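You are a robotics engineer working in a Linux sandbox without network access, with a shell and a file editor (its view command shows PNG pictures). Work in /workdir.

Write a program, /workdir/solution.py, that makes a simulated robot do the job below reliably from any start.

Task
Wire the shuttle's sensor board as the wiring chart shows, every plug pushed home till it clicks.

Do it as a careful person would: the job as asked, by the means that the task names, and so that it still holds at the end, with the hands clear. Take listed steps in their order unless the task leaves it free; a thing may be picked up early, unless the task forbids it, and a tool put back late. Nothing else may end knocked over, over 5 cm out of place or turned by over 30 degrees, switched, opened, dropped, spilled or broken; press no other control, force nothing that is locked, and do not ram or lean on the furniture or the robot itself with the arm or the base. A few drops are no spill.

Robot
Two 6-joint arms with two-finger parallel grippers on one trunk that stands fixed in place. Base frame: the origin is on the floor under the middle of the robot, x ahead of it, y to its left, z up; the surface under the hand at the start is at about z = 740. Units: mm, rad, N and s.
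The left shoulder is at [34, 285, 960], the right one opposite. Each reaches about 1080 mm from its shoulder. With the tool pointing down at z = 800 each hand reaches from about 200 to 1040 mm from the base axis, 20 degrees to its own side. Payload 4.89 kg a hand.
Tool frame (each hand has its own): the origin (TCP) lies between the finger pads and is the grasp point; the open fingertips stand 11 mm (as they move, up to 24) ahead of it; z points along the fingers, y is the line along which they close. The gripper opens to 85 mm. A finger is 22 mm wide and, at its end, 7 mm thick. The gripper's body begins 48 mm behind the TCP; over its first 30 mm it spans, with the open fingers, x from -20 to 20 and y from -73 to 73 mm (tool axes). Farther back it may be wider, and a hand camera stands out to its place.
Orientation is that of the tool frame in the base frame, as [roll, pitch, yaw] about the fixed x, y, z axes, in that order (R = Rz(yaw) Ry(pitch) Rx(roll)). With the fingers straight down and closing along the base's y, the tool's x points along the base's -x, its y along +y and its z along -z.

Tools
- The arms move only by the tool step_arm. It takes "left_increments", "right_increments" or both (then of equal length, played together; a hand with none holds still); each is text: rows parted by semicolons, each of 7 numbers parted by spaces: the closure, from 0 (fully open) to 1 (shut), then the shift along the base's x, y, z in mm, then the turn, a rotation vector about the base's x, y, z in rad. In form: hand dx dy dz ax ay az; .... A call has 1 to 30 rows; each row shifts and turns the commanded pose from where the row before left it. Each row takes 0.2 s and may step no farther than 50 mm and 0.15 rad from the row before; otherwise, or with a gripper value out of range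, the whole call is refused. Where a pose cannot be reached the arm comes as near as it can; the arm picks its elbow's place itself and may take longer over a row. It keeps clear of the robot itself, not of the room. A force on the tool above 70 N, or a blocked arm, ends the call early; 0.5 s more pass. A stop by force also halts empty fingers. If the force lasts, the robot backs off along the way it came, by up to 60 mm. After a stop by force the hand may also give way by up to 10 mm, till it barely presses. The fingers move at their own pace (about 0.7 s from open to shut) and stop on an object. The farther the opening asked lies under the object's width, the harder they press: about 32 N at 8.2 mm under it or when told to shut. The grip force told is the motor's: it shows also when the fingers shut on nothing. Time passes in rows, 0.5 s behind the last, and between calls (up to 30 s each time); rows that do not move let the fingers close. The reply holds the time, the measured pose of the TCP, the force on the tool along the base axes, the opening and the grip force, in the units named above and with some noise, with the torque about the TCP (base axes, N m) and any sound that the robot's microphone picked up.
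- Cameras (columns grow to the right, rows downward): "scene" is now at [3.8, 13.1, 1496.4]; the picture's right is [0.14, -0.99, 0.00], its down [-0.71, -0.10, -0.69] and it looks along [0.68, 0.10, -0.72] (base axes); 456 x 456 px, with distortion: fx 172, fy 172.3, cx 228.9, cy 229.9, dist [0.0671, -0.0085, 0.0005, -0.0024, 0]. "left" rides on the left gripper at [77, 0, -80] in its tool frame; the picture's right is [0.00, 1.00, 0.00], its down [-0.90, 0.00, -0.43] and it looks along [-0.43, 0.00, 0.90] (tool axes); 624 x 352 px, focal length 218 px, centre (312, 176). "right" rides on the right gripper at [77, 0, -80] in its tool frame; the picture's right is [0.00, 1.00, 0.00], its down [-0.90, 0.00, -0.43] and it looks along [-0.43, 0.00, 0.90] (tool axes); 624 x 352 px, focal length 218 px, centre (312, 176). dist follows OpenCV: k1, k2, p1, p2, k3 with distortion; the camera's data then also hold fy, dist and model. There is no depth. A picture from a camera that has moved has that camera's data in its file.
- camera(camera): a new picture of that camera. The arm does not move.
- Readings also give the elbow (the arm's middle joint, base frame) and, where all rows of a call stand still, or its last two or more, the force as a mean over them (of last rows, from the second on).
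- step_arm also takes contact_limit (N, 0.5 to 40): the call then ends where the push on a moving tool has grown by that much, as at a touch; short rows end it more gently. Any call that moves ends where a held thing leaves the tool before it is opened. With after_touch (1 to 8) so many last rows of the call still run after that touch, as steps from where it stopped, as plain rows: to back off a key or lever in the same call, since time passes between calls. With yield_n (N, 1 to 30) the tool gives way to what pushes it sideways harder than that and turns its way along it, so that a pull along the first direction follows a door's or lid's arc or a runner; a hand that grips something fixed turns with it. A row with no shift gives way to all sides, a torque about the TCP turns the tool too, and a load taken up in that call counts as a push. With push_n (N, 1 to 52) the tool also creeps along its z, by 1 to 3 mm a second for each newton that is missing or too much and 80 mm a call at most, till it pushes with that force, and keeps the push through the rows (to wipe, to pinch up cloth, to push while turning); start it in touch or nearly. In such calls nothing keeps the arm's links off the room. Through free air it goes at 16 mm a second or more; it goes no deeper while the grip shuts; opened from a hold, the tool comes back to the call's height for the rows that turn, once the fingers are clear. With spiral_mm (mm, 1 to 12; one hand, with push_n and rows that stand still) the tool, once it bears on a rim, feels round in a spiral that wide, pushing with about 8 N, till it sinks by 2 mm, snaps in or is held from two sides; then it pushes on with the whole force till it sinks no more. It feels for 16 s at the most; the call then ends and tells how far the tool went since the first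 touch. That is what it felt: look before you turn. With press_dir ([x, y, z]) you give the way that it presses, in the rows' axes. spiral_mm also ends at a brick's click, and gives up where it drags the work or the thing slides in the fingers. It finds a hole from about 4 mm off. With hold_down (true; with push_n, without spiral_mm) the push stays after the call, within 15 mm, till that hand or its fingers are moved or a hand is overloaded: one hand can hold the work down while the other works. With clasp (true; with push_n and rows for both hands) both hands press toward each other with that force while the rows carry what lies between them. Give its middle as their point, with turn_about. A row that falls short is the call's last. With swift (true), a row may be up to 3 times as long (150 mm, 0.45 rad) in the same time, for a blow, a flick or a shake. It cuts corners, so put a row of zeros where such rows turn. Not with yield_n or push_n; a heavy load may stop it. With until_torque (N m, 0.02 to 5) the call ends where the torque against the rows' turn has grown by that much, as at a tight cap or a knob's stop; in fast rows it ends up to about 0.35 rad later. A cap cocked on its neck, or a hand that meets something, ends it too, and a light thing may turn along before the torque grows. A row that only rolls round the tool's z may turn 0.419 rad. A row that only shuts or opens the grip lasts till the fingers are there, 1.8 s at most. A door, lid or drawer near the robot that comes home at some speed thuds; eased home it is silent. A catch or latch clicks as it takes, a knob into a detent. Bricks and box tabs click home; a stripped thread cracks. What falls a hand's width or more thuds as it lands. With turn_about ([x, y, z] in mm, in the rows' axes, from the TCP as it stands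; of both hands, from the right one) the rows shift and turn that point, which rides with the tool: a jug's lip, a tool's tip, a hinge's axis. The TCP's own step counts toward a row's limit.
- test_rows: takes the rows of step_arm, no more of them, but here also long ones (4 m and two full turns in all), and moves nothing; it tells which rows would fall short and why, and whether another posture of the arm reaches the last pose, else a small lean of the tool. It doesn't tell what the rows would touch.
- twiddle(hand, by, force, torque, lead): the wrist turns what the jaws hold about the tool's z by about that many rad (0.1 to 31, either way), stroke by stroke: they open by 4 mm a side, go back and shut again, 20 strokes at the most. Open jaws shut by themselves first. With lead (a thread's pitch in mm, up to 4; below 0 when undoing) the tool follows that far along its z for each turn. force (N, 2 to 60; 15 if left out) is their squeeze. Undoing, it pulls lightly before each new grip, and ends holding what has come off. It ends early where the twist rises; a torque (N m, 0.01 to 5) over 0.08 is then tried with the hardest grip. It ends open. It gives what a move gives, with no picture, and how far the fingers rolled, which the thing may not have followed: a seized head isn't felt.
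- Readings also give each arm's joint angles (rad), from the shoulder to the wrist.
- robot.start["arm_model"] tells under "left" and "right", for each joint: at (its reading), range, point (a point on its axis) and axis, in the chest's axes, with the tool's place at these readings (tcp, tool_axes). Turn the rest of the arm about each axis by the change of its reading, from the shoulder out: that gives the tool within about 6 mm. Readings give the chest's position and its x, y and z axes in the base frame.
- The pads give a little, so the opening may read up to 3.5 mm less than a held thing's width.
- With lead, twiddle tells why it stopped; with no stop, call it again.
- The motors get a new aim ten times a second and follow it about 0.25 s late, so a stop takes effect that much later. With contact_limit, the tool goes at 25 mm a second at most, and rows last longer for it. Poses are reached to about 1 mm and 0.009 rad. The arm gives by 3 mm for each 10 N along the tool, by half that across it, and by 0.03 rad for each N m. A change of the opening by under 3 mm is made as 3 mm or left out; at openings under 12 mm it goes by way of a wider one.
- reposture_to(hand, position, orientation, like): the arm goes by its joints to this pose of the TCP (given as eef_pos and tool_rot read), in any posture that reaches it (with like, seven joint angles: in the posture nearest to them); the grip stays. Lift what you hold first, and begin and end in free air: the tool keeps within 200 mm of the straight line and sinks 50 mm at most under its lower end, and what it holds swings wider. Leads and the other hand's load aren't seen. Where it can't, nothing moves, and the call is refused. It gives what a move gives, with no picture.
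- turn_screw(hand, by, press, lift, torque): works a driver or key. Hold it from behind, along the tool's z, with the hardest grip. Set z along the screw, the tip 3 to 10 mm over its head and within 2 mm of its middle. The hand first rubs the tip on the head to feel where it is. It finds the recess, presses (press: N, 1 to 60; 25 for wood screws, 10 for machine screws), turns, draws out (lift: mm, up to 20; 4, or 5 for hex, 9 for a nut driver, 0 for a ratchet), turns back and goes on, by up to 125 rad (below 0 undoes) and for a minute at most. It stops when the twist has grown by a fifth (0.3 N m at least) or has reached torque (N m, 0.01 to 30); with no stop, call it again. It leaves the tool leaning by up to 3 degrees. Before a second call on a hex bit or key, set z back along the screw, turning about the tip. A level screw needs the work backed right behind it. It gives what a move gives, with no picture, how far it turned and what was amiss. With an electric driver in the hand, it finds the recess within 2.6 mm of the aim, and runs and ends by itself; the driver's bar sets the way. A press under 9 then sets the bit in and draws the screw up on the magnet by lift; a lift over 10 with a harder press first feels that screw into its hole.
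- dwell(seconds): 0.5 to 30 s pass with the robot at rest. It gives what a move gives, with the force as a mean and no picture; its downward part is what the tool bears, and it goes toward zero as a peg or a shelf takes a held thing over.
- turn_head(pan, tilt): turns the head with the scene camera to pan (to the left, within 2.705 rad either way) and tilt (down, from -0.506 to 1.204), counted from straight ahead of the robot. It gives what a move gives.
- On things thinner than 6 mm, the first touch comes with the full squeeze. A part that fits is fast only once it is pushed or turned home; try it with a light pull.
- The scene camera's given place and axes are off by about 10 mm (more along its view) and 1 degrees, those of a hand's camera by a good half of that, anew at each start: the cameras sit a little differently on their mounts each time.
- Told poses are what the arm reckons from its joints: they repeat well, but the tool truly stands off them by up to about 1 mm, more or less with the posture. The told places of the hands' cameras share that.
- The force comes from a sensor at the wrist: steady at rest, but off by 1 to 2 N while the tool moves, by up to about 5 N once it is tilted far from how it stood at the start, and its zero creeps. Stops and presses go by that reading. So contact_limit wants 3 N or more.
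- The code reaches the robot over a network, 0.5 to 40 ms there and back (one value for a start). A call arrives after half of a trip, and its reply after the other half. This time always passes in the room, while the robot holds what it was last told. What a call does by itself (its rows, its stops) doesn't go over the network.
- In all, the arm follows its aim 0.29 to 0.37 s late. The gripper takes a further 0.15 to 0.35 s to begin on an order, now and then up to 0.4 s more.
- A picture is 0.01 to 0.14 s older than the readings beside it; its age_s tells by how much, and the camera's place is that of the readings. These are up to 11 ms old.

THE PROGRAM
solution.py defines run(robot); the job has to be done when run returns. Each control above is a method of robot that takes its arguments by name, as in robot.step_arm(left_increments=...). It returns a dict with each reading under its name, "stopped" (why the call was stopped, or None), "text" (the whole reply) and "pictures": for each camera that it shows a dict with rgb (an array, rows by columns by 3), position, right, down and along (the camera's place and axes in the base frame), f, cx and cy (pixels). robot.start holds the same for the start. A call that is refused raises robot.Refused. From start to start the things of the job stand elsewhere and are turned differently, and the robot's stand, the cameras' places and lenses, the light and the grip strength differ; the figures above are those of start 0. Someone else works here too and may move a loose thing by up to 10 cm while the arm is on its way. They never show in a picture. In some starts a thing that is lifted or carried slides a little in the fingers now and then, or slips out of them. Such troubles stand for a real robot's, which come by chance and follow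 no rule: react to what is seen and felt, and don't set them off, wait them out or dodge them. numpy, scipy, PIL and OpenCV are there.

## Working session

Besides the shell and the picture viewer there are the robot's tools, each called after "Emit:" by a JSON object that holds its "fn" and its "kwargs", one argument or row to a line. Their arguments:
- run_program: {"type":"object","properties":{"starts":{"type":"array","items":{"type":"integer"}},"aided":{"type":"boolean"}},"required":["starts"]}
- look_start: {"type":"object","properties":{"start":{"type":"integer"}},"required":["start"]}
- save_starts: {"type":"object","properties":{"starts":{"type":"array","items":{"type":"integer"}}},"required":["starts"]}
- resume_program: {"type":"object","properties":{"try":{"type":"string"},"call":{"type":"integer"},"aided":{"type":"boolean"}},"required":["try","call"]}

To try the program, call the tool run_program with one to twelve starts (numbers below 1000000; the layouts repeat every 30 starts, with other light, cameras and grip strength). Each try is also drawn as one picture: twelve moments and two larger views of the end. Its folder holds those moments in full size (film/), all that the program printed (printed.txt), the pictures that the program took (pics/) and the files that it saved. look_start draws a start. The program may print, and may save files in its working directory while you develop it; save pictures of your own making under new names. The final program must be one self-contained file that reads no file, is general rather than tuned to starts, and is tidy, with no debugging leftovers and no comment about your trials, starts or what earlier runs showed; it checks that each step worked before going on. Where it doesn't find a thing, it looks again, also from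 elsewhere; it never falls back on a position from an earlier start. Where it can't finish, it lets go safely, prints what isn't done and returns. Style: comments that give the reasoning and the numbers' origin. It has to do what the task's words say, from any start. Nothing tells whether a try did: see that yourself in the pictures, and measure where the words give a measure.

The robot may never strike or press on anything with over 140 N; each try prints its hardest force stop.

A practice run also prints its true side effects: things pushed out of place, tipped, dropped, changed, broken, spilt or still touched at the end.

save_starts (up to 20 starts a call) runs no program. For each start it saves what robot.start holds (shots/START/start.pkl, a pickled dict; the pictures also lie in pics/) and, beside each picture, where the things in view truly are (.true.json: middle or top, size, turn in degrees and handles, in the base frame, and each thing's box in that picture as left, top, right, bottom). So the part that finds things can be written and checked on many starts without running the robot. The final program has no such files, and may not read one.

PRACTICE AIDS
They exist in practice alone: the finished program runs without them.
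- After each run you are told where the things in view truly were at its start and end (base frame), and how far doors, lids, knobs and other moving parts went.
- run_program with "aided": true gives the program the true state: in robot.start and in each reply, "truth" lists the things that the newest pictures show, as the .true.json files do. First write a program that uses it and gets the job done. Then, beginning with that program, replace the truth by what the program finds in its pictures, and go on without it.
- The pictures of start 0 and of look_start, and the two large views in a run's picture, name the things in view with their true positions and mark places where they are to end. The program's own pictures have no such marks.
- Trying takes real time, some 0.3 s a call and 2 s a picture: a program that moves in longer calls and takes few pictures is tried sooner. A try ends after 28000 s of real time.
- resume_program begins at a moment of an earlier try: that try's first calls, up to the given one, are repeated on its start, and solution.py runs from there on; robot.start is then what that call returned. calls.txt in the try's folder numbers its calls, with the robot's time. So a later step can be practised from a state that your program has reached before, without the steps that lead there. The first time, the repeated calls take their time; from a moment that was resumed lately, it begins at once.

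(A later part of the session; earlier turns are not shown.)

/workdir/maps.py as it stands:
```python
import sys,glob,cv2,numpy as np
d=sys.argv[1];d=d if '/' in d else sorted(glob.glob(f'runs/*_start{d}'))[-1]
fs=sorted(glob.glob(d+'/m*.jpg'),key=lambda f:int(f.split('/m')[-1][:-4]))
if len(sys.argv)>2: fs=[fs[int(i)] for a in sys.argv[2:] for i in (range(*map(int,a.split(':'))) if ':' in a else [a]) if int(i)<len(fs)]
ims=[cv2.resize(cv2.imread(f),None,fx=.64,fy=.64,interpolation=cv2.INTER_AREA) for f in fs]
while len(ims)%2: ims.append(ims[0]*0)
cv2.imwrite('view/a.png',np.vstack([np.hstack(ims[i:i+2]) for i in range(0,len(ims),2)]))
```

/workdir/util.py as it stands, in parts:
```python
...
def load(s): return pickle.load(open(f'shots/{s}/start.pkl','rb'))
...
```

View /workdir/runs/014_start0/film.png

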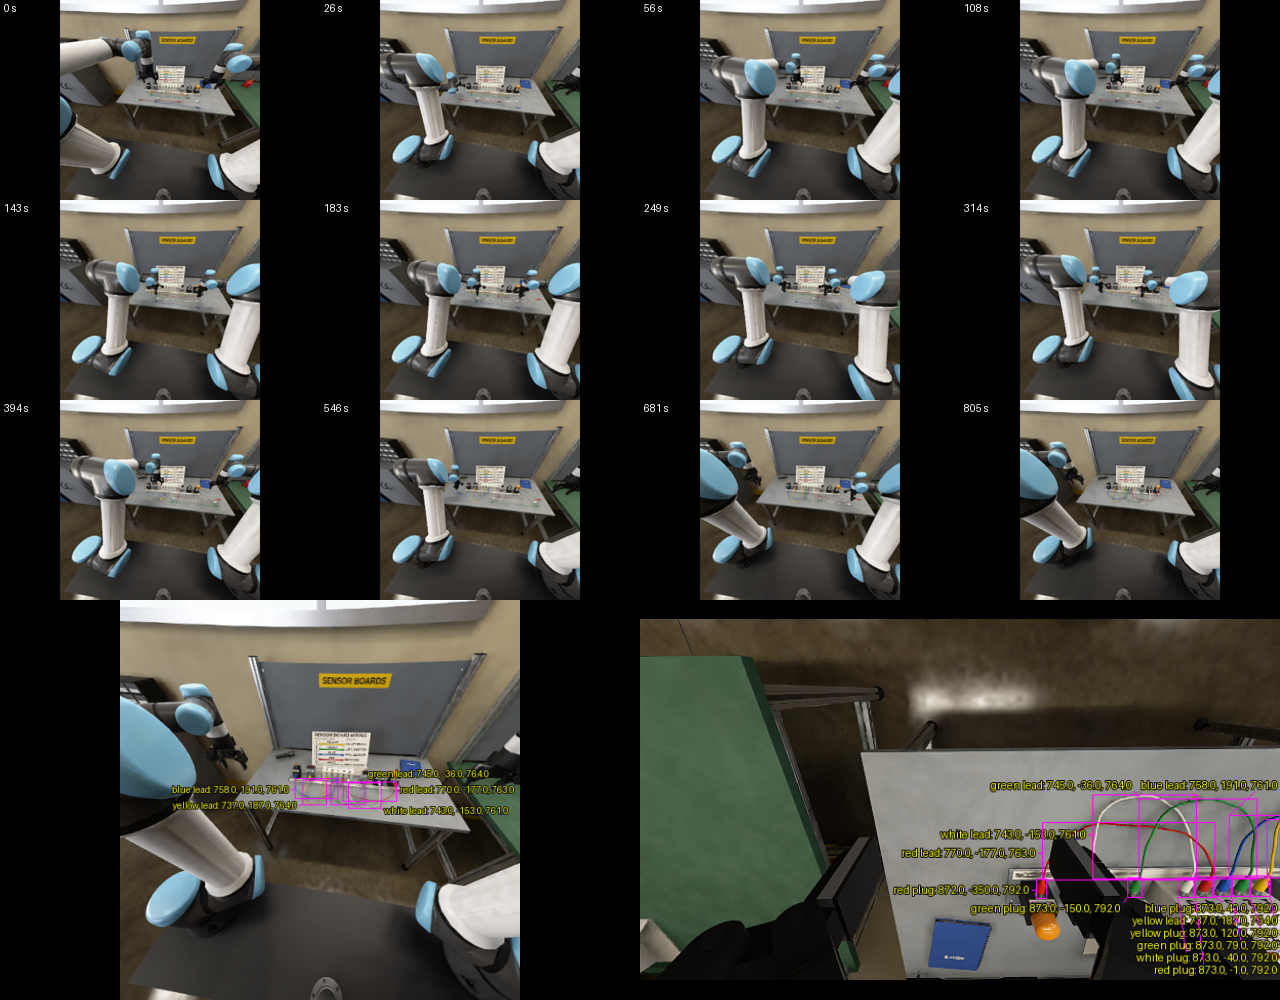

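```bash
cd /workdir; python maps.py 22 0:8; grep -n -B12 -A3 'v90 GRIP' runs/014_start22/log.txt | cut -c1-220; grep -n -A30 'v42 carried' runs/014_start22/log.txt | cut -c1-240
```

```text
328-477.5 left 1  aim [725.55 579.3  970.    -0.     0.     0.  ] at [399.5, 784.2, 1140.2] F [0.3, 0.1, -1.1] w 85.3  
329-478.6 right 1  aim [725.28 -30.7  970.    -0.     0.     0.  ] at [748.9, 177.5, 915.9] F [-0.6, 0.5, 0.1] w 85.3  
330-# v89 map 13 {'r': [(89,-138,1.48)], 'y': [(81,456,1.51), (95,-53,-1.58)], 'g': [(148,557,1.52), (147,49,-1.54)], 'b': [(254,106,1.70)], 'w': []}
331-# v89 covers {} movers {'red': None}
332-# v89 loosen red (89,-138,1.48)
333-484.1 left 6  aim [ 560.  520. 1060.    0.    0.    0.] at [234.6, 724.8, 1230.5] F [0.9, 0.6, -1.0] w 85.3  
334-487.3 right 15  aim [795.26 -84.73 844.86   1.54   0.     0.  ] at [776.7, 153.3, 877.6] F [-0.4, 0.7, 0.1] w 15.9  
335-488.3 right 1  aim [795.26 -84.73 844.86   1.54   0.     0.  ] at [776.7, 153.4, 877.6] F [-0.4, 0.8, 0.0] w 15.9  
336-# v90 take red cord(95,-224,1.54)/d1.6r0.00 -> cord(96,-224,1.55)/d1.6r0.00
337-490.3 right 2  aim [794.26 -84.73 786.86   1.55   0.     0.  ] at [775.4, 153.7, 819.8] F [0.2, 1.3, 0.7] w 15.9  
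338-492.2 right 6 {'contact_limit': 5} aim [794.26 -84.73 764.86   1.55   0.     0.  ] at [776.0, 153.1, 797.2] F [0.0, 0.5, 0.5] w 15.9  
339-494.3 right 1  aim [794.26 -84.73 764.86   1.55   0.     0.  ] at [775.1, 153.4, 797.6] F [0.0, 0.6, 0.4] w 0.0  
340:# v90 GRIP FAILED None [0.0]
341-497.3 right 10  aim [794.26 -84.73 764.86   1.55   0.     0.  ] at [775.1, 153.4, 797.6] F [-0.1, 0.7, 0.4] w 15.9  
342-498.6 right 3  aim [794.36 -86.37 804.83   1.55   0.     0.  ] at [775.3, 151.4, 837.0] F [-0.3, 0.6, 0.4] w 15.9  
343-499.6 right 4  aim [794.26 -84.73 844.86   1.55   0.     0.  ] at [774.4, 150.3, 901.7] F [-0.1, 0.8, 0.4] w 15.9  
195:# v42 carried [(147,563,1.57), (147,48,-1.57)] None [15.7, 15.7]
196-302.5 left 16 {'contact_limit': 5} aim [743.6  702.29 765.76   1.57   0.     0.  ] at [742.6, 702.3, 765.0] F [0.2, 0.2, -0.5] w 15.7  
197-302.5 right 16 {'contact_limit': 5} aim [743.38 187.29 765.76  -1.57   0.     0.  ] at [744.6, 187.5, 764.9] F [-0.5, 0.4, 0.7] w 15.7  
198-305.6 left 10  aim [743.6  702.29 765.76   1.57   0.     0.  ] at [742.6, 702.3, 765.0] F [0.5, -0.2, -0.3] w 24.4  
199-305.6 right 10  aim [743.38 187.29 765.76  -1.57   0.     0.  ] at [744.7, 187.5, 764.9] F [-0.7, 0.5, 1.1] w 24.9  
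200-306.8 left 3  aim [743.54 702.49 805.76   1.57   0.     0.  ] at [742.5, 702.1, 804.8] F [0.4, 0.0, -1.3] w 24.4  
201-306.8 right 3  aim [743.44 187.37 805.76  -1.57   0.     0.  ] at [743.9, 187.6, 804.3] F [-0.5, 0.3, 0.3] w 24.9  
202-308.5 left 17  aim [725.41 269.3  970.    -0.     0.     0.  ] at [742.4, 702.5, 879.0] F [0.4, -0.2, -0.6] w 85.3  
203-308.5 right 17  aim [ 725.15 -340.7   970.     -0.      0.      0.  ] at [743.2, 186.1, 867.5] F [-0.2, 0.3, 0.6] w 84.7  
204-309.3 left 1  aim [725.41 269.3  970.    -0.     0.     0.  ] at [742.4, 702.6, 879.0] F [0.7, 0.2, -0.9] w 85.3  
205-310.2 right 1  aim [ 725.15 -340.7   970.     -0.      0.      0.  ] at [743.3, 186.1, 867.4] F [0.0, 0.3, 0.8] w 84.7  
206-311.5 left 10  aim [725.55 579.3  970.    -0.     0.     0.  ] at [742.3, 741.3, 878.6] F [0.0, -0.4, -0.7] w 85.3  
207-311.5 right 10  aim [725.28 -30.7  970.    -0.     0.     0.  ] at [742.0, 189.1, 867.1] F [-0.2, -0.1, 0.6] w 84.7  
208-312.4 left 1  aim [725.55 579.3  970.    -0.     0.     0.  ] at [742.2, 741.2, 878.9] F [0.3, -0.3, -1.1] w 85.3  
209-313.2 right 1  aim [725.28 -30.7  970.    -0.     0.     0.  ] at [742.1, 188.8, 867.4] F [-0.1, -0.2, 0.4] w 84.7  
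210-# v46 map 5 {'r': [(89,-140,1.51)], 'y': [(95,-54,-1.58)], 'g': [(147,562,1.56), (147,48,-1.55)], 'b': [(254,106,1.72)], 'w': []}
211-# v46 covers {} movers {'red': None}
212-# v46 loosen red (94,-165,-1.76)
213-320.2 right 15  aim [ 560. -520. 1060.    0.    0.    0.] at [576.4, -300.9, 956.3] F [-0.6, 0.2, 0.6] w 84.7  
214-325.7 left 17  aim [801.08  -0.28 845.26   1.51   0.     0.  ] at [811.9, 207.3, 795.4] F [0.1, -0.4, -0.9] w 24.1  
215-327.4 left 1  aim [801.08  -0.28 845.26   1.51   0.     0.  ] at [811.9, 206.3, 795.5] F [0.4, 0.2, -0.9] w 24.1  
216-# v47 take red plug(89,-140,1.51)/d7.0r0.00 -> None
217-331.8 left 15  aim [725.41 269.3  970.    -0.     0.     0.  ] at [736.2, 476.2, 920.3] F [0.7, -0.8, -1.0] w 85.3  
218-331.8 right 15  aim [ 725.15 -340.7   970.     -0.      0.      0.  ] at [741.7, -121.0, 866.6] F [-0.6, 0.3, 0.2] w 84.7  
219-332.6 left 1  aim [725.41 269.3  970.    -0.     0.     0.  ] at [736.5, 475.1, 920.4] F [0.2, -0.3, -1.0] w 85.3  
220-333.4 right 1  aim [ 725.15 -340.7   970.     -0.      0.      0.  ] at [741.5, -121.5, 866.6] F [-0.4, 0.3, 0.2] w 84.7  
221-336.3 left 10  aim [725.55 579.3  970.    -0.     0.     0.  ] at [736.4, 786.0, 920.5] F [0.4, -0.7, -0.8] w 85.3  
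222-336.3 right 10  aim [725.28 -30.7  970.    -0.     0.     0.  ] at [741.7, 188.7, 867.2] F [-0.6, 0.4, 0.7] w 84.7  
223-337.2 left 1  aim [725.55 579.3  970.    -0.     0.     0.  ] at [736.4, 785.8, 920.5] F [0.2, -0.3, -0.7] w 85.3  
224-338.1 right 1  aim [725.28 -30.7  970.    -0.     0.     0.  ] at [741.5, 189.0, 867.1] F [-0.3, 0.5, 0.5] w 84.7  
225-# v51 map 6 {'r': [(90,-138,1.50)], 'y': [(82,462,1.53), (95,-54,-1.57)], 'g': [(147,560,1.56), (147,48,-1.55)], 'b': [(255,106,1.72), (187,-408,-1.46)], 'w': [(133,-158,1.42)]}
```

View /workdir/view/a.png

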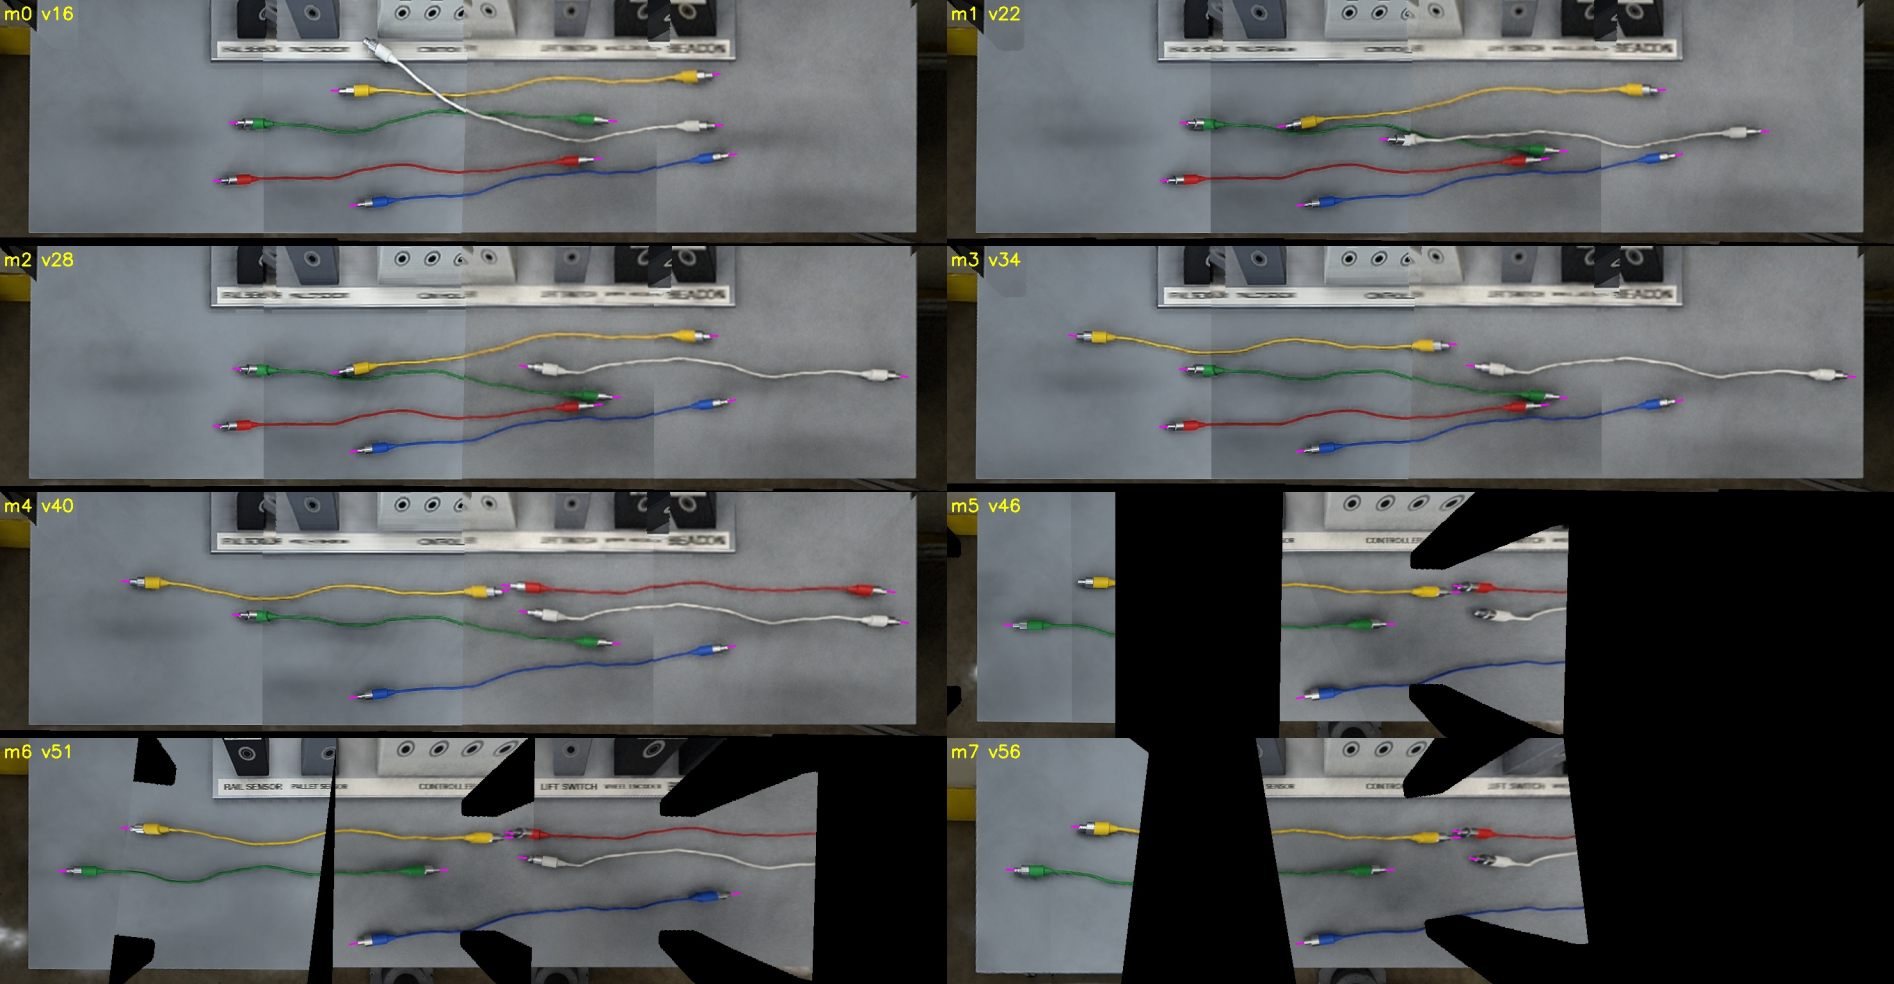

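```bash
cd /workdir; grep -n -E '30[5-9]\.' runs/014_start22/calls.txt | cut -c1-600 | head; ls runs/014_start22 | grep -v -E '^v[0-9]|^m[0-9]'; python - <<'E'
import re,glob
import numpy as np
for f in sorted(glob.glob('runs/01[14]_start*/log.txt')):
    n=0
    for l in open(f):
        m=re.search(r'aim \[([^\]]*)\] at \[([^\]]*)\]',l)
        if m:
            a=np.array(m[1].split(),float)[:3];b=np.array(m[2].split(','),float)
            if np.linalg.norm(a-b)>6 and 'w' in l and len(l.split(' w ')[1].split())<=1 and 'push' not in l:
                n+=1
                if n<3: print(f,l.strip()[:200])
    print(f,n)
E
```

```text
164:164 305.6 s step_arm
165:165 306.8 s step_arm
166:166 308.5 s step_arm
167:167 309.3 s step_arm
168:168 309.3 s camera
901:901 1305.5 s step_arm
board.pkl
calls.txt
film
film.png
log.txt
pics
printed.txt
solution.py
runs/011_start0/log.txt 0
runs/011_start1/log.txt 526.5 left 12  aim [725.93 170.04 970.    -0.     0.     0.  ] at [726.5, 163.7, 969.1] F [-0.6, -0.3, -0.2] w 85.3
runs/011_start1/log.txt 527.4 left 1  aim [725.93 170.04 970.    -0.     0.     0.  ] at [726.4, 163.8, 969.2] F [-0.3, -0.6, -0.6] w 85.3
runs/011_start1/log.txt 71
runs/011_start12/log.txt 0
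runs/011_start19/log.txt 0
runs/011_start22/log.txt 0
runs/011_start24/log.txt 0
runs/011_start5/log.txt 0
runs/014_start0/log.txt 0
runs/014_start1/log.txt 800.5 left 1  aim [872.4   39.74 811.84  -0.     0.2    0.  ] at [866.1, 39.2, 810.7] F [-0.9, -1.1, -0.1] w 25.9
runs/014_start1/log.txt 1
runs/014_start12/log.txt 559.9 left 1  aim [872.24  19.36 810.82  -0.     0.2    0.  ] at [866.0, 19.1, 811.7] F [-0.1, 1.4, -0.4] w 25.6
runs/014_start12/log.txt 1
runs/014_start19/log.txt 0
runs/014_start22/log.txt 308.5 left 17  aim [725.41 269.3  970.    -0.     0.     0.  ] at [742.4, 702.5, 879.0] F [0.4, -0.2, -0.6] w 85.3
runs/014_start22/log.txt 308.5 right 17  aim [ 725.15 -340.7   970.     -0.      0.      0.  ] at [743.2, 186.1, 867.5] F [-0.2, 0.3, 0.6] w 84.7
runs/014_start22/log.txt 680
runs/014_start24/log.txt 1364.6 left 10  aim [724.33 479.94 970.     0.     0.     0.  ] at [722.3, 473.9, 969.7] F [0.0, -0.2, 0.7] w 85.2
runs/014_start24/log.txt 1
runs/014_start5/log.txt 0
```

```bash
cd /workdir; grep '^#' runs/014_start24/log.txt | grep -v ' map ' | cut -c1-160 | head -120 | tail -75;  grep -c ' map ' runs/014_start24/log.txt
```

```text
# v75 carried [(141,505,1.47)] None [15.5]
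# v76 connect yellow 200 (145,505,1.46) plug(145,505,1.46)/d4.8r0.00
# v77 take yellow plug(145,505,1.46)/d4.8r0.00 -> plug(145,508,1.47)/d4.8r0.00
# v78 held off [-3.7 -0.2 -0.6]
# v78 pushed yellow 200 1 [ 4.266 -0.515 -0.589] [-12.4  -1.9   1.6]
# v79 connect blue 0 (50,48,-1.59) None
# v79 loosen blue (50,48,-1.59)
# v80 take blue plug(50,48,-1.59)/d2.5r0.25 -> None
# v81 connect blue 0 (50,48,-1.59) None
# v81 loosen blue (50,48,-1.59)
# v81 sweep (48,138,0.00)
# v82 connect blue 0 (47,53,-1.27) None
# v82 loosen blue (47,53,-1.27)
# v83 take blue cord(68,114,-1.21)/d0.6r0.10 -> cord(65,112,-1.26)/d0.6r0.10
# v83 carried [(114,79,-1.21)] None [3.1]
# v84 connect blue 0 (89,21,-1.16) plug(89,21,-1.16)/d4.8r0.00
# v85 take blue plug(89,21,-1.16)/d4.8r0.00 -> plug(89,17,-1.17)/d4.8r0.00
# v86 held off [-4.  -0.1  0.4]
# v86 pushed blue 0 1 [ 3.76  -0.35   0.111] [-13.8   2.    1.4]
# v87 connect blue 305 (94,439,1.31) plug(94,439,1.31)/d4.8r0.00
# v88 take blue plug(94,439,1.31)/d4.8r0.00 -> plug(93,442,1.32)/d4.8r0.00
# v89 held off [-2.5 -0.1  0.4]
# v89 pushed blue 305 1 [ 4.127 -0.675 -0.889] [-10.9  -1.6  -0.5]
# v90 connect green 40 (200,-60,1.56) plug(200,-60,1.56)/d4.8r0.00
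# v91 take green plug(200,-60,1.56)/d4.8r0.00 -> plug(200,-55,1.56)/d4.8r0.00
# v92 held off [-3.9 -0.1  0.4]
# v92 pushed green 40 1 [ 4.021 -0.85  -0.689] [-11.3   1.9  -0.1]
# v93 connect green -190 (155,-397,-1.45) plug(155,-397,-1.45)/d4.8r0.00
# v94 take green plug(155,-397,-1.45)/d4.8r0.00 -> plug(164,-400,-1.63)/d4.8r0.00
# v95 held off [-2.3  0.2  0.4]
# v95 pushed green -190 1 [ 3.068 -0.411 -0.589] [-16.3   0.1  -0.1]
# v96 connect white -80 (87,-89,1.49) None
# v96 loosen white (87,-89,1.49)
# v97 take white cord(152,-518,-1.69)/d1.6r0.00 -> cord(150,-516,-1.69)/d1.6r0.00
# v97 carried [(162,-607,-1.69)] None [3.1]
# v98 connect white -80 (95,-182,1.33) None
# v98 loosen white (95,-182,1.33)
# v99 take white cord(146,-514,-1.78)/d1.6r0.00 -> cord(144,-517,-1.75)/d1.6r0.00
# v99 carried [(165,-602,-1.78)] None [3.1]
# v100 connect white -80 (117,-271,1.40) None
# v100 loosen white (117,-271,1.40)
# v101 take white cord(123,-311,1.39)/d1.6r0.00 -> cord(124,-314,1.47)/d1.6r0.00
# v101 carried [(162,-317,1.39)] None [2.8]
# v102 connect white -80 (153,-273,1.41) plug(153,-273,1.41)/d4.8r0.00
# v103 take white plug(153,-273,1.41)/d4.8r0.00 -> plug(153,-266,1.41)/d4.8r0.00
# v104 held off [-5.1  0.9  0.4]
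# v104 pushed white -80 1 [ 5.037 -0.65  -0.389] [-9.9 -3.4 -1.4]
# v109 connect white -290 (307,-166,-2.84) None
# v109 loosen white (307,-166,-2.84)
# v110 take white cord(296,-163,-2.88)/d1.6r0.00 -> cord(296,-163,-2.91)/d1.6r0.00
# v110 carried [(221,-163,-2.88)] None [2.8]
# v115 connect white -290 (307,-168,-2.83) None
# v115 loosen white (307,-168,-2.83)
# v116 take white cord(297,-166,-2.91)/d1.6r0.00 -> cord(296,-166,-2.95)/d1.6r0.00
# v116 carried [(222,-166,-2.91)] None [2.8]
# v121 connect white -290 (307,-179,-2.80) None
# v121 loosen white (307,-179,-2.80)
# v122 take white cord(299,-177,-2.55)/d1.6r0.00 -> cord(299,-177,-2.54)/d1.6r0.00
# v122 carried [(224,-177,-2.55)] None [2.8]
# v127 connect white -290 (307,-186,-2.77) None
# v127 loosen white (307,-186,-2.77)
# v128 take white cord(297,-177,-2.41)/d1.6r0.00 -> cord(297,-177,-2.45)/d1.6r0.00
# v128 carried [(222,-177,-2.41)] None [2.8]
# v133 connect white -290 (307,-192,-2.76) None
# v133 loosen white (307,-192,-2.76)
# v134 take white cord(296,-183,-2.44)/d1.6r0.00 -> cord(296,-183,-2.43)/d1.6r0.00
# v134 carried [(221,-183,-2.44)] None [2.5]
# v139 connect white -290 (307,-195,-2.75) None
# v139 loosen white (307,-195,-2.75)
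# v140 take white cord(300,-191,-2.41)/d1.6r0.00 -> cord(298,-189,-2.38)/d1.6r0.00
# v140 carried [(225,-191,-2.41)] None [2.8]
# v145 connect white -290 (307,-190,-2.76) None
# v145 loosen white (307,-190,-2.76)
# v146 take white cord(297,-183,-2.53)/d1.6r0.00 -> cord(298,-183,-2.53)/d1.6r0.00
# v146 carried [(222,-183,-2.53)] None [2.8]
43
```

```bash
cd /workdir; python maps.py 24 12:26; grep '^#' runs/014_start24/log.txt | grep -v ' map ' | cut -c1-160 | head -46; grep -n -B6 -A2 '526.5 left' runs/011_start1/log.txt | cut -c1-200
```

```text
# v16 lanes {'yellow': [(175,590,1.57), (175,75,-1.57)], 'blue': [(85,555,1.57), (85,40,-1.57)], 'green': [(203,-60,1.57), (203,-575,-1.57)], 'white': [(144,-80
# v16 covers {'yg': 25.5, 'gy': 6.0, 'rb': 2.2} movers {'red': 10}
# v17 take red plug(190,174,1.52)/d7.0r0.00 -> plug(190,176,1.52)/d7.0r0.00
# v18 take red plug(261,-324,-1.57)/d7.0r0.00 -> plug(261,-329,-1.56)/d7.0r0.00
# v18 carried [(195,563,1.57), (195,48,-1.57)] None [15.5, 15.2]
# v22 covers {'yg': 25.0, 'gy': 4.9} movers {}
# v22 pull apart ['green', 'yellow']
# v23 take green plug(56,283,1.39)/d3.4r0.20 -> plug(55,287,1.40)/d3.4r0.20
# v24 take yellow plug(54,-304,-1.52)/d3.4r0.20 -> plug(56,-304,-1.53)/d3.4r0.20
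# v24 carried [(82,589,1.57), (82,-670,-1.57)] None [16.1, 15.5]
# v28 covers {} movers {'yellow': 30}
# v29 take yellow plug(74,-154,1.61)/d5.2r0.10 -> plug(76,-151,1.63)/d5.2r0.10
# v30 take yellow plug(83,-671,-1.54)/d7.0r0.00 -> plug(85,-671,-1.56)/d7.0r0.00
# v30 carried [(153,523,1.57), (153,8,-1.57)] None [16.1, 15.5]
# v34 covers {} movers {'red': -30}
# v35 take red plug(190,567,1.60)/d7.0r0.00 -> plug(190,567,1.61)/d7.0r0.00
# v36 take red plug(198,49,-1.49)/d7.0r0.00 -> plug(198,48,-1.49)/d7.0r0.00
# v36 carried [(85,-135,1.57), (85,-650,-1.57)] None [15.5, 15.5]
# v40 covers {} movers {'white': -30}
# v41 take white plug(116,197,1.51)/d7.0r0.00 -> plug(117,198,1.55)/d7.0r0.00
# v42 take white plug(161,-317,-1.67)/d7.0r0.00 -> plug(163,-321,-1.67)/d7.0r0.00
# v42 carried [(144,-80,1.57), (144,-595,-1.57)] None [15.5, 15.5]
# v46 covers {} movers {'blue': 12}
# v47 take blue plug(263,136,1.63)/d7.0r0.00 -> plug(263,138,1.63)/d7.0r0.00
# v48 take blue plug(203,-373,-1.44)/d7.0r0.00 -> plug(203,-377,-1.45)/d7.0r0.00
# v48 carried [(207,583,1.57), (207,68,-1.57)] None [15.5, 15.5]
# v52 covers {} movers {'green': -20}
# v53 take green plug(120,583,1.68)/d7.0r0.00 -> plug(121,583,1.71)/d7.0r0.00
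# v54 take green plug(69,67,-1.41)/d5.2r0.10 -> plug(69,66,-1.43)/d5.2r0.10
# v54 carried [(203,-60,1.57), (203,-575,-1.57)] None [15.5, 15.5]
# v58 covers {} movers {'blue': -30}
# v59 take blue plug(208,585,1.53)/d7.0r0.00 -> plug(208,585,1.54)/d7.0r0.00
# v60 take blue plug(208,69,-1.53)/d7.0r0.00 -> plug(208,68,-1.54)/d7.0r0.00
# v60 carried [(85,555,1.57), (85,40,-1.57)] None [15.5, 15.2]
# v64 covers {} movers {'yellow': -30}
# v65 take yellow plug(155,524,1.56)/d7.0r0.00 -> plug(155,524,1.57)/d7.0r0.00
# v66 take yellow plug(154,5,-1.56)/d7.0r0.00 -> plug(154,5,-1.57)/d7.0r0.00
# v66 carried [(175,590,1.57), (175,75,-1.57)] None [15.5, 15.2]
# v71 connect yellow 80 (176,77,-1.55) plug(176,77,-1.55)/d4.8r0.00
# v72 take yellow plug(176,77,-1.55)/d4.8r0.00 -> plug(177,73,-1.56)/d4.8r0.00
# v73 held off [-1.9 -0.1  0.4]
# v73 pushed yellow 80 1 [ 2.082 -0.65  -0.089] [-16.1   1.2   0.6]
# v74 connect yellow 200 (103,518,1.47) plug(103,518,1.47)/d2.7r0.00
# v74 loosen yellow (103,518,1.47)
# v75 take yellow plug(103,518,1.47)/d2.7r0.00 -> plug(104,520,1.49)/d2.7r0.00
# v75 carried [(141,505,1.47)] None [15.5]
307-513.2 right 3  aim [ 842.6  -220.9   822.4     0.      0.25   -0.  ] at [842.3, -221.0, 821.7] F [0.2, 0.0, 0.4] w 11.9  
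308-515.8 right 10  aim [ 725.32 -439.96  970.     -0.      0.      0.  ] at [723.9, -440.8, 969.9] F [1.0, 0.4, 0.7] w 84.8  
309-516.7 right 1  aim [ 725.32 -439.96  970.     -0.      0.      0.  ] at [724.1, -440.5, 969.8] F [0.9, 0.4, 0.8] w 84.8  
310-519.5 right 10  aim [ 725.63 -129.96  970.     -0.      0.      0.  ] at [724.4, -130.5, 970.0] F [0.6, 0.1, 1.0] w 84.8  
311-520.4 right 1  aim [ 725.63 -129.96  970.     -0.      0.      0.  ] at [724.4, -130.7, 970.0] F [0.5, 0.1, 1.1] w 84.8  
312-523.5 right 12  aim [ 560. -520. 1060.    0.    0.    0.] at [558.1, -521.3, 1060.5] F [0.6, 0.2, 0.7] w 84.8  
313:526.5 left 12  aim [725.93 170.04 970.    -0.     0.     0.  ] at [726.5, 163.7, 969.1] F [-0.6, -0.3, -0.2] w 85.3  
314-527.4 left 1  aim [725.93 170.04 970.    -0.     0.     0.  ] at [726.4, 163.8, 969.2] F [-0.3, -0.6, -0.6] w 85.3  
315-530.2 left 10  aim [726.24 480.04 970.    -0.     0.     0.  ] at [726.4, 474.0, 969.3] F [-0.3, -0.9, -0.4] w 85.3  
```

View /workdir/view/a.png

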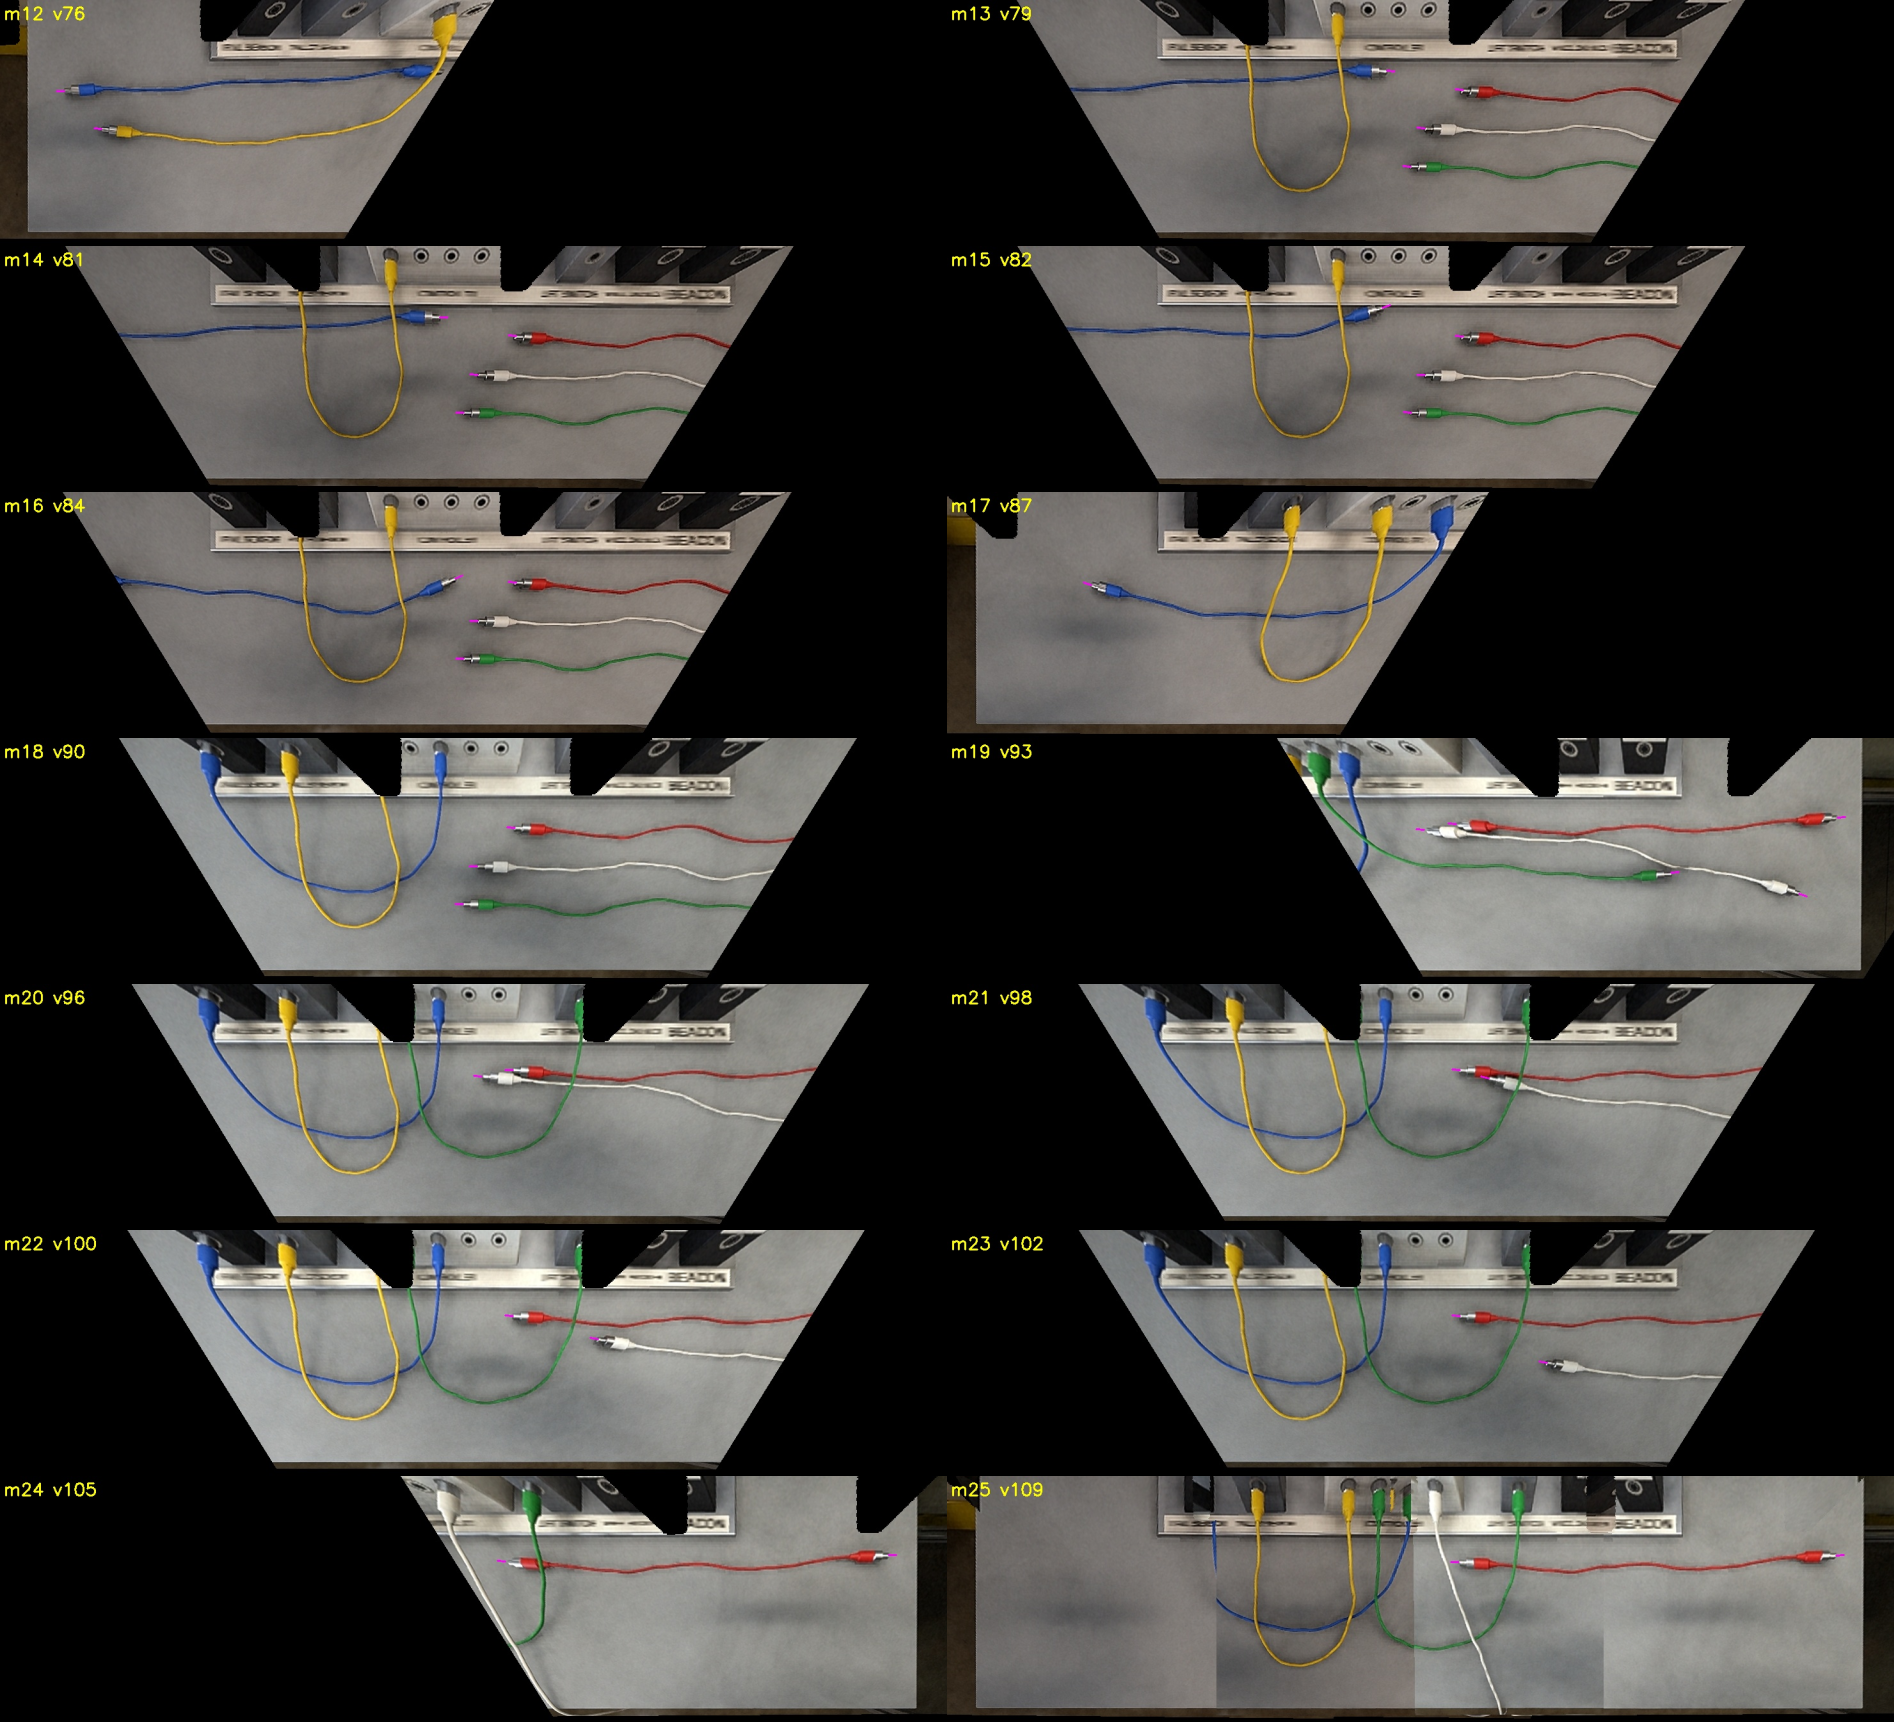

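```bash
cd /workdir; for s in 0 1 12 5 19; do echo == $s; grep -E '^# v[0-9]+ (connect|loosen|sweep|GRIP|LOST|SPIRAL|HEARD|pull)' runs/014_start$s/log.txt | sed -E 's/^# v[0-9]+ //; s/connect //; s/ plug\([^)]*\)\/d4.8r0.00//' | tr '\n' ';'; echo; grep -c carried runs/014_start$s/log.txt; done
```

```text
== 0
yellow 80 (177,79,-1.56);yellow 200 (161,528,1.67);blue 0 (81,38,-1.58);blue 0 (81,37,-1.57) None;loosen blue (81,37,-1.57);blue 0 (105,17,-1.40);blue 305 (101,445,1.33);green 40 (206,-62,1.56);green -190 (172,-393,-1.64);white -80 (114,-81,1.39);white -290 (185,-518,-1.67);red -40 (87,-138,1.52);red -390 (33,-466,-1.17) None;loosen red (33,-466,-1.17);red -390 (81,-467,-1.09);
8
== 1
pull apart ['green', 'white'];yellow 80 (170,76,-1.54);yellow 200 (159,523,1.77);blue 0 (61,39,-1.51) plug(61,39,-1.51)/d2.1r0.15;loosen blue (61,39,-1.51);blue 0 (81,18,-1.40);blue 305 (34,428,1.19) None;loosen blue (34,428,1.19);blue 305 (81,424,1.00);green 40 (209,-58,1.64);green -190 (193,-390,-1.57);white -80 (116,-84,1.46);white -290 (222,-514,-1.77);red -40 (70,-137,1.46) plug(70,-137,1.46)/d3.0r0.10;loosen red (70,-137,1.46);red -40 (88,-143,1.44);red -40 (88,-145,1.38) None;loosen red (88,-145,1.38);red -40 (136,-234,1.46);red -390 (199,-472,-1.66);
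15
== 12
yellow 80 (174,78,-1.55);yellow 200 (174,517,1.59);blue 0 (85,40,-1.51);blue 0 (85,40,-1.52) None;loosen blue (85,40,-1.52);blue 0 (104,10,-1.38);blue 305 (100,447,1.36);green 40 (202,-64,1.53);green -190 (228,-380,-1.87);white -80 (139,-79,1.50);white -290 (147,-527,-1.54);red -40 (86,-136,1.52);red -390 (35,-462,-1.18) None;loosen red (35,-462,-1.18);red -390 (82,-462,-1.12);
11
== 5
pull apart ['green', 'yellow'];loosen yellow (42,-354,-1.55);sweep (43,-309,0.00);pull apart ['green', 'yellow'];yellow 80 (174,76,-1.56);yellow 200 (136,523,1.58);blue 0 (56,38,-1.50) None;loosen blue (56,38,-1.50);blue 0 (90,19,-1.56);blue 305 (82,439,1.34);green 40 (203,-62,1.52);green -190 (270,-366,-1.77);white -80 (109,-74,1.41);white -290 (105,-531,-1.40);red -40 (104,-138,1.53);red -390 (51,-472,-1.16) None;loosen red (51,-472,-1.16);red -390 (93,-470,-1.15);
11
== 19
pull apart ['red', 'blue'];yellow 80 (173,75,-1.63);yellow 200 (155,515,1.52);blue 0 (80,39,-1.53);blue 0 (80,39,-1.52) None;loosen blue (80,39,-1.52);blue 0 (98,7,-1.42);blue 305 (95,441,1.35);green 40 (199,-62,1.58);green -190 (148,-394,-1.46) plug(148,-394,-1.46)/d2.7r0.00;loosen green (148,-394,-1.46);green -190 (179,-366,-1.45);SPIRAL green -190.08794507853938 1 [7.22  0.909 0.472] [-1.5  0.5  0.1];white -80 (95,-79,1.37);white -290 (118,-533,-1.43) plug(118,-533,-1.43)/d2.7r0.00;loosen white (118,-533,-1.43);white -290 (153,-513,-1.45);SPIRAL white -289.9229050257832 1 [4.953 1.144 1.772] [-1.4  0.   0. ];red -40 (66,-121,1.47) plug(66,-121,1.47)/d3.0r0.10;loosen red (66,-121,1.47);red -40 (122,-32,1.46) None;loosen red (122,-32,1.46);red -40 (139,-83,1.54);red -390 (118,-484,-1.36);
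14
```

```bash
cd /workdir; ls shots | head -40 | tr '\n' ' '; python - <<'E'
import pickle,numpy as np
s=pickle.load(open('shots/0/start.pkl','rb'))
print([k for k in s])
for a in ('left','right'):
    m=s['arm_model'][a]
    print(a,m)
E
cat dev.py; grep -A14 'white.*take\|take white' runs/014_start19/log.txt | grep -A12 -B12 'pushed white -80' | cut -c1-220 | tail -30
```

```text
0 1 10 11 12 13 14 15 16 17 18 19 2 20 21 22 23 24 25 26 27 28 29 3 4 5 6 7 8 9 ['stopped', 'text', 'time', 'left_eef_pos', 'left_tool_rot', 'left_contact_force', 'left_torque', 'left_width', 'left_grasp_force', 'left_joint angles', 'left_elbow', 'right_eef_pos', 'right_tool_rot', 'right_contact_force', 'right_torque', 'right_width', 'right_grasp_force', 'right_joint angles', 'right_elbow', 'chest position', 'chest axes', 'head pan, tilt', 'pictures', 'arm_model']
left {'at': [0.19303, 0.02304, 0.0, 1.58982, 1.61303, 1.57045, 0.19268], 'range': [[-2.96706, 2.96706], [-1.65806, 1.95477], [0.0, 0.0], [0.03491, 2.86234], [-1.15192, 4.76475], [-2.96706, 2.96706], [-3.05433, 3.05433]], 'point': [[60.0, 420.0, 0.0], [33.5, 284.6, 0.0], [33.5, 284.6, 0.0], [68.3, 411.2, 424.9], [452.7, 336.1, 408.4], [428.3, 211.4, 408.4], [526.4, 192.2, 308.4]], 'axis': [[0.0, 0.0, -1.0], [0.1919, 0.9814, 0.0], [0.0, 0.0, 0.0], [0.1919, 0.9814, 0.0], [-0.1919, -0.9814, 0.0], [0.9814, -0.1919, 0.0002], [-0.0001, 0.0004, 1.0]], 'slides': [False, False, False, False, False, False, False], 'tcp': [526.5, 192.2, 166.3], 'tool_axes': [[-1.0, 0.0004, -0.0001], [0.0004, 1.0, -0.0004], [0.0001, -0.0004, -1.0]]}
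right {'at': [-0.04904, 0.13125, 0.0, 1.64358, 1.77413, 1.57237, -0.04869], 'range': [[-2.96706, 2.96706], [-1.65806, 1.95477], [0.0, 0.0], [0.03491, 2.86234], [-1.15192, 4.76475], [-2.96706, 2.96706], [-3.05433, 3.05433]], 'point': [[60.0, -420.0, 0.0], [66.8, -282.2, 0.0], [66.8, -282.2, 0.0], [115.9, -415.7, 421.3], [499.3, -434.6, 341.9], [505.5, -307.7, 341.9], [605.3, -312.8, 241.8]], 'axis': [[0.0, 0.0, 1.0], [0.0491, 0.9988, 0.0], [0.0, 0.0, 0.0], [0.0491, 0.9988, 0.0], [-0.0491, -0.9988, 0.0], [-0.9988, 0.0491, 0.0007], [-0.0008, -0.0015, -1.0]], 'slides': [False, False, False, False, False, False, False], 'tcp': [605.2, -313.0, 99.8], 'tool_axes': [[-1.0, 0.0004, 0.0008], [0.0004, 1.0, -0.0015], [-0.0008, -0.0015, -1.0]]}
from core import *
import pickle,glob,json
np.set_printoptions(precision=3,suppress=True,linewidth=200)
def rundir(s,run=None):
    return sorted(glob.glob(f'runs/{run or "*"}_start{s}'))[-1]
def loadv(d,n):
    q=pickle.load(open(f'{d}/v{n:03d}.pkl','rb'));p=dict(q['pic']);p['rgb']=cv2.imdecode(q['png'],1)
    v=View(p,q['width'],q['mount']);v.truth=q['truth'];v.arm=q['arm'];v.t=q['t'];v.n=n;return v
def save(rgb,name='a'): cv2.imwrite(f'view/{name}.png',np.ascontiguousarray(rgb[...,::-1]))
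def tile(ims,cols):
    ims=list(ims)
    while len(ims)%cols: ims.append(ims[0]*0)
    return np.vstack([np.hstack(ims[i:i+cols]) for i in range(0,len(ims),cols)])
def loadb(d):
    o,y,s=pickle.load(open(d+'/board.pkl','rb'));b=Board(*o,y);b.sensors=s;return b
def loadall(d):
    return [loadv(d,i) for i in range(len(glob.glob(d+'/v*.pkl')))]
STARTS=(0,1,5,11,19,22,12,24)
def truth_plugs(truth,b):
    leads={t['name'].split()[0]:np.array(t['corners']) for t in truth if 'lead' in t['name']}
    o=[]
    for t in truth:
        if 'plug' not in t['name']: continue
        c=np.array(t['centre']);k=t['name'].split()[0]
        if k not in leads: continue
        e=leads[k];dd=c-e[np.linalg.norm(e-c,axis=1).argmin()];dd/=np.linalg.norm(dd)
        o.append((k,Spot(*b.place(c-5*dd),np.arctan2(dd[1],dd[0])-b.yaw),c[2]))
    return o
PAL=dict(red=(255,40,40),yellow=(255,220,0),green=(0,200,0),blue=(60,90,255),white=(255,255,255))
def draw(T):
    im=np.zeros(T.U.shape+(3,),np.float32)+40*T.seen[...,None]+30*T.bare[...,None]
    for k,s in T.shares.items(): im+=s[...,None]*np.array(PAL[k])*.75
    im=np.clip(im,0,255).astype(np.uint8)
    for k,ps in T.plugs.items():
        for p in ps:
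            P=lambda a:(int(round(p.at(a)[1]-T.V[0,0])),int(round(p.at(a)[0]-T.U[0,0])))
            cv2.line(im,P(0),P(35),(255,0,255),1);cv2.circle(im,P(0),2,(0,0,0),-1)
    return np.ascontiguousarray(im[:,::-1])
384.9 left 16 {'contact_limit': 5} aim [745.47  59.1  770.21   1.57   0.     0.  ] at [745.2, 57.7, 769.5] F [-0.3, 0.1, 0.6] w 16.0 stopped in row 16 (left hand): the force on the tool changed by as much as was asked; t
--
# v96 take white plug(95,-79,1.37)/d4.8r0.00 -> plug(96,-76,1.39)/d4.8r0.00
857.6 left 2  aim [792.04  55.07 788.62   1.39   0.2    0.  ] at [791.7, 53.5, 789.4] F [-0.5, 0.3, 0.4] w 24.4  
858.4 left 1  aim [792.04  55.07 788.62   1.39   0.2    0.  ] at [792.2, 55.8, 788.1] F [-0.1, 0.2, 0.2] w 24.4  
859.2 left 1  aim [792.04  55.07 788.62   1.39   0.2    0.  ] at [791.6, 54.5, 788.6] F [-0.5, -0.2, -0.1] w 24.4  
861.0 left 6 {'contact_limit': 5} aim [792.83  59.37 767.06   1.39   0.2    0.  ] at [792.6, 59.3, 766.6] F [-0.4, 0.4, 0.3] w 24.4  
862.2 left 1  aim [792.83  59.37 767.06   1.39   0.2    0.  ] at [792.6, 59.3, 766.5] F [-0.4, 0.8, 0.4] w 16.0  
867.9 left 25  aim [846.61  59.17 811.53   0.     0.2    0.  ] at [846.5, 58.7, 811.1] F [0.0, 0.7, -0.1] w 16.0  
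868.7 left 1  aim [846.61  59.17 811.53   0.     0.2    0.  ] at [846.4, 58.8, 811.2] F [-0.1, 0.8, 0.3] w 16.0  
# v97 held off [-2.5 -0.2  0.5]
872.8 left 17 {'contact_limit': 20} aim [871.11  59.18 811.53   0.     0.2    0.  ] at [866.1, 59.1, 810.9] F [-14.1, 3.6, 0.7] w 16.0  snap
# v97 pushed white -80 1 [ 2.994 -0.079 -0.628] [-14.1   3.6   0.7]
874.2 left 1  aim [871.11  59.18 811.53   0.     0.2    0.  ] at [866.0, 59.1, 810.9] F [0.1, 0.5, 0.9] w 26.0  
875.6 left 4  aim [861.11  59.18 861.53   0.     0.2    0.  ] at [860.6, 59.3, 861.0] F [0.5, 0.6, 0.0] w 26.0  
879.4 left 16  aim [ 560.  520. 1060.    0.    0.    0.] at [558.8, 518.9, 1060.5] F [0.5, -0.1, 0.8] w 25.5  
882.4 right 8  aim [ 724.76 -370.91  970.      0.      0.      0.  ] at [726.0, -370.0, 970.2] F [0.4, -0.3, 0.5] w 85.1  
--
# v99 take white plug(118,-533,-1.43)/d2.7r0.00 -> plug(120,-534,-1.47)/d2.7r0.00
891.6 right 2  aim [ 769.64 -394.68  791.56   -1.47    0.      0.  ] at [770.2, -394.2, 792.0] F [0.3, 0.3, 0.9] w 23.5  
893.4 right 6 {'contact_limit': 5} aim [ 769.64 -394.68  769.56   -1.47    0.      0.  ] at [770.3, -394.6, 769.6] F [0.3, 0.1, 0.5] w 23.5  
894.6 right 1  aim [ 769.64 -394.68  769.56   -1.47    0.      0.  ] at [770.3, -394.6, 769.5] F [0.2, 0.2, 0.7] w 16.0  
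897.8 right 7 {'contact_limit': 8} aim [ 735.76 -375.91  794.56   -1.43    0.      0.  ] at [736.0, -375.5, 794.4] F [0.5, -0.1, 0.0] w 16.0  
# v99 carried [(154,-515,-1.43)] None [16.0]
899.4 right 5 {'contact_limit': 5} aim [ 735.76 -375.91  770.06   -1.43    0.      0.  ] at [736.5, -375.7, 769.7] F [0.3, 0.1, 0.5] w 16.0  
```

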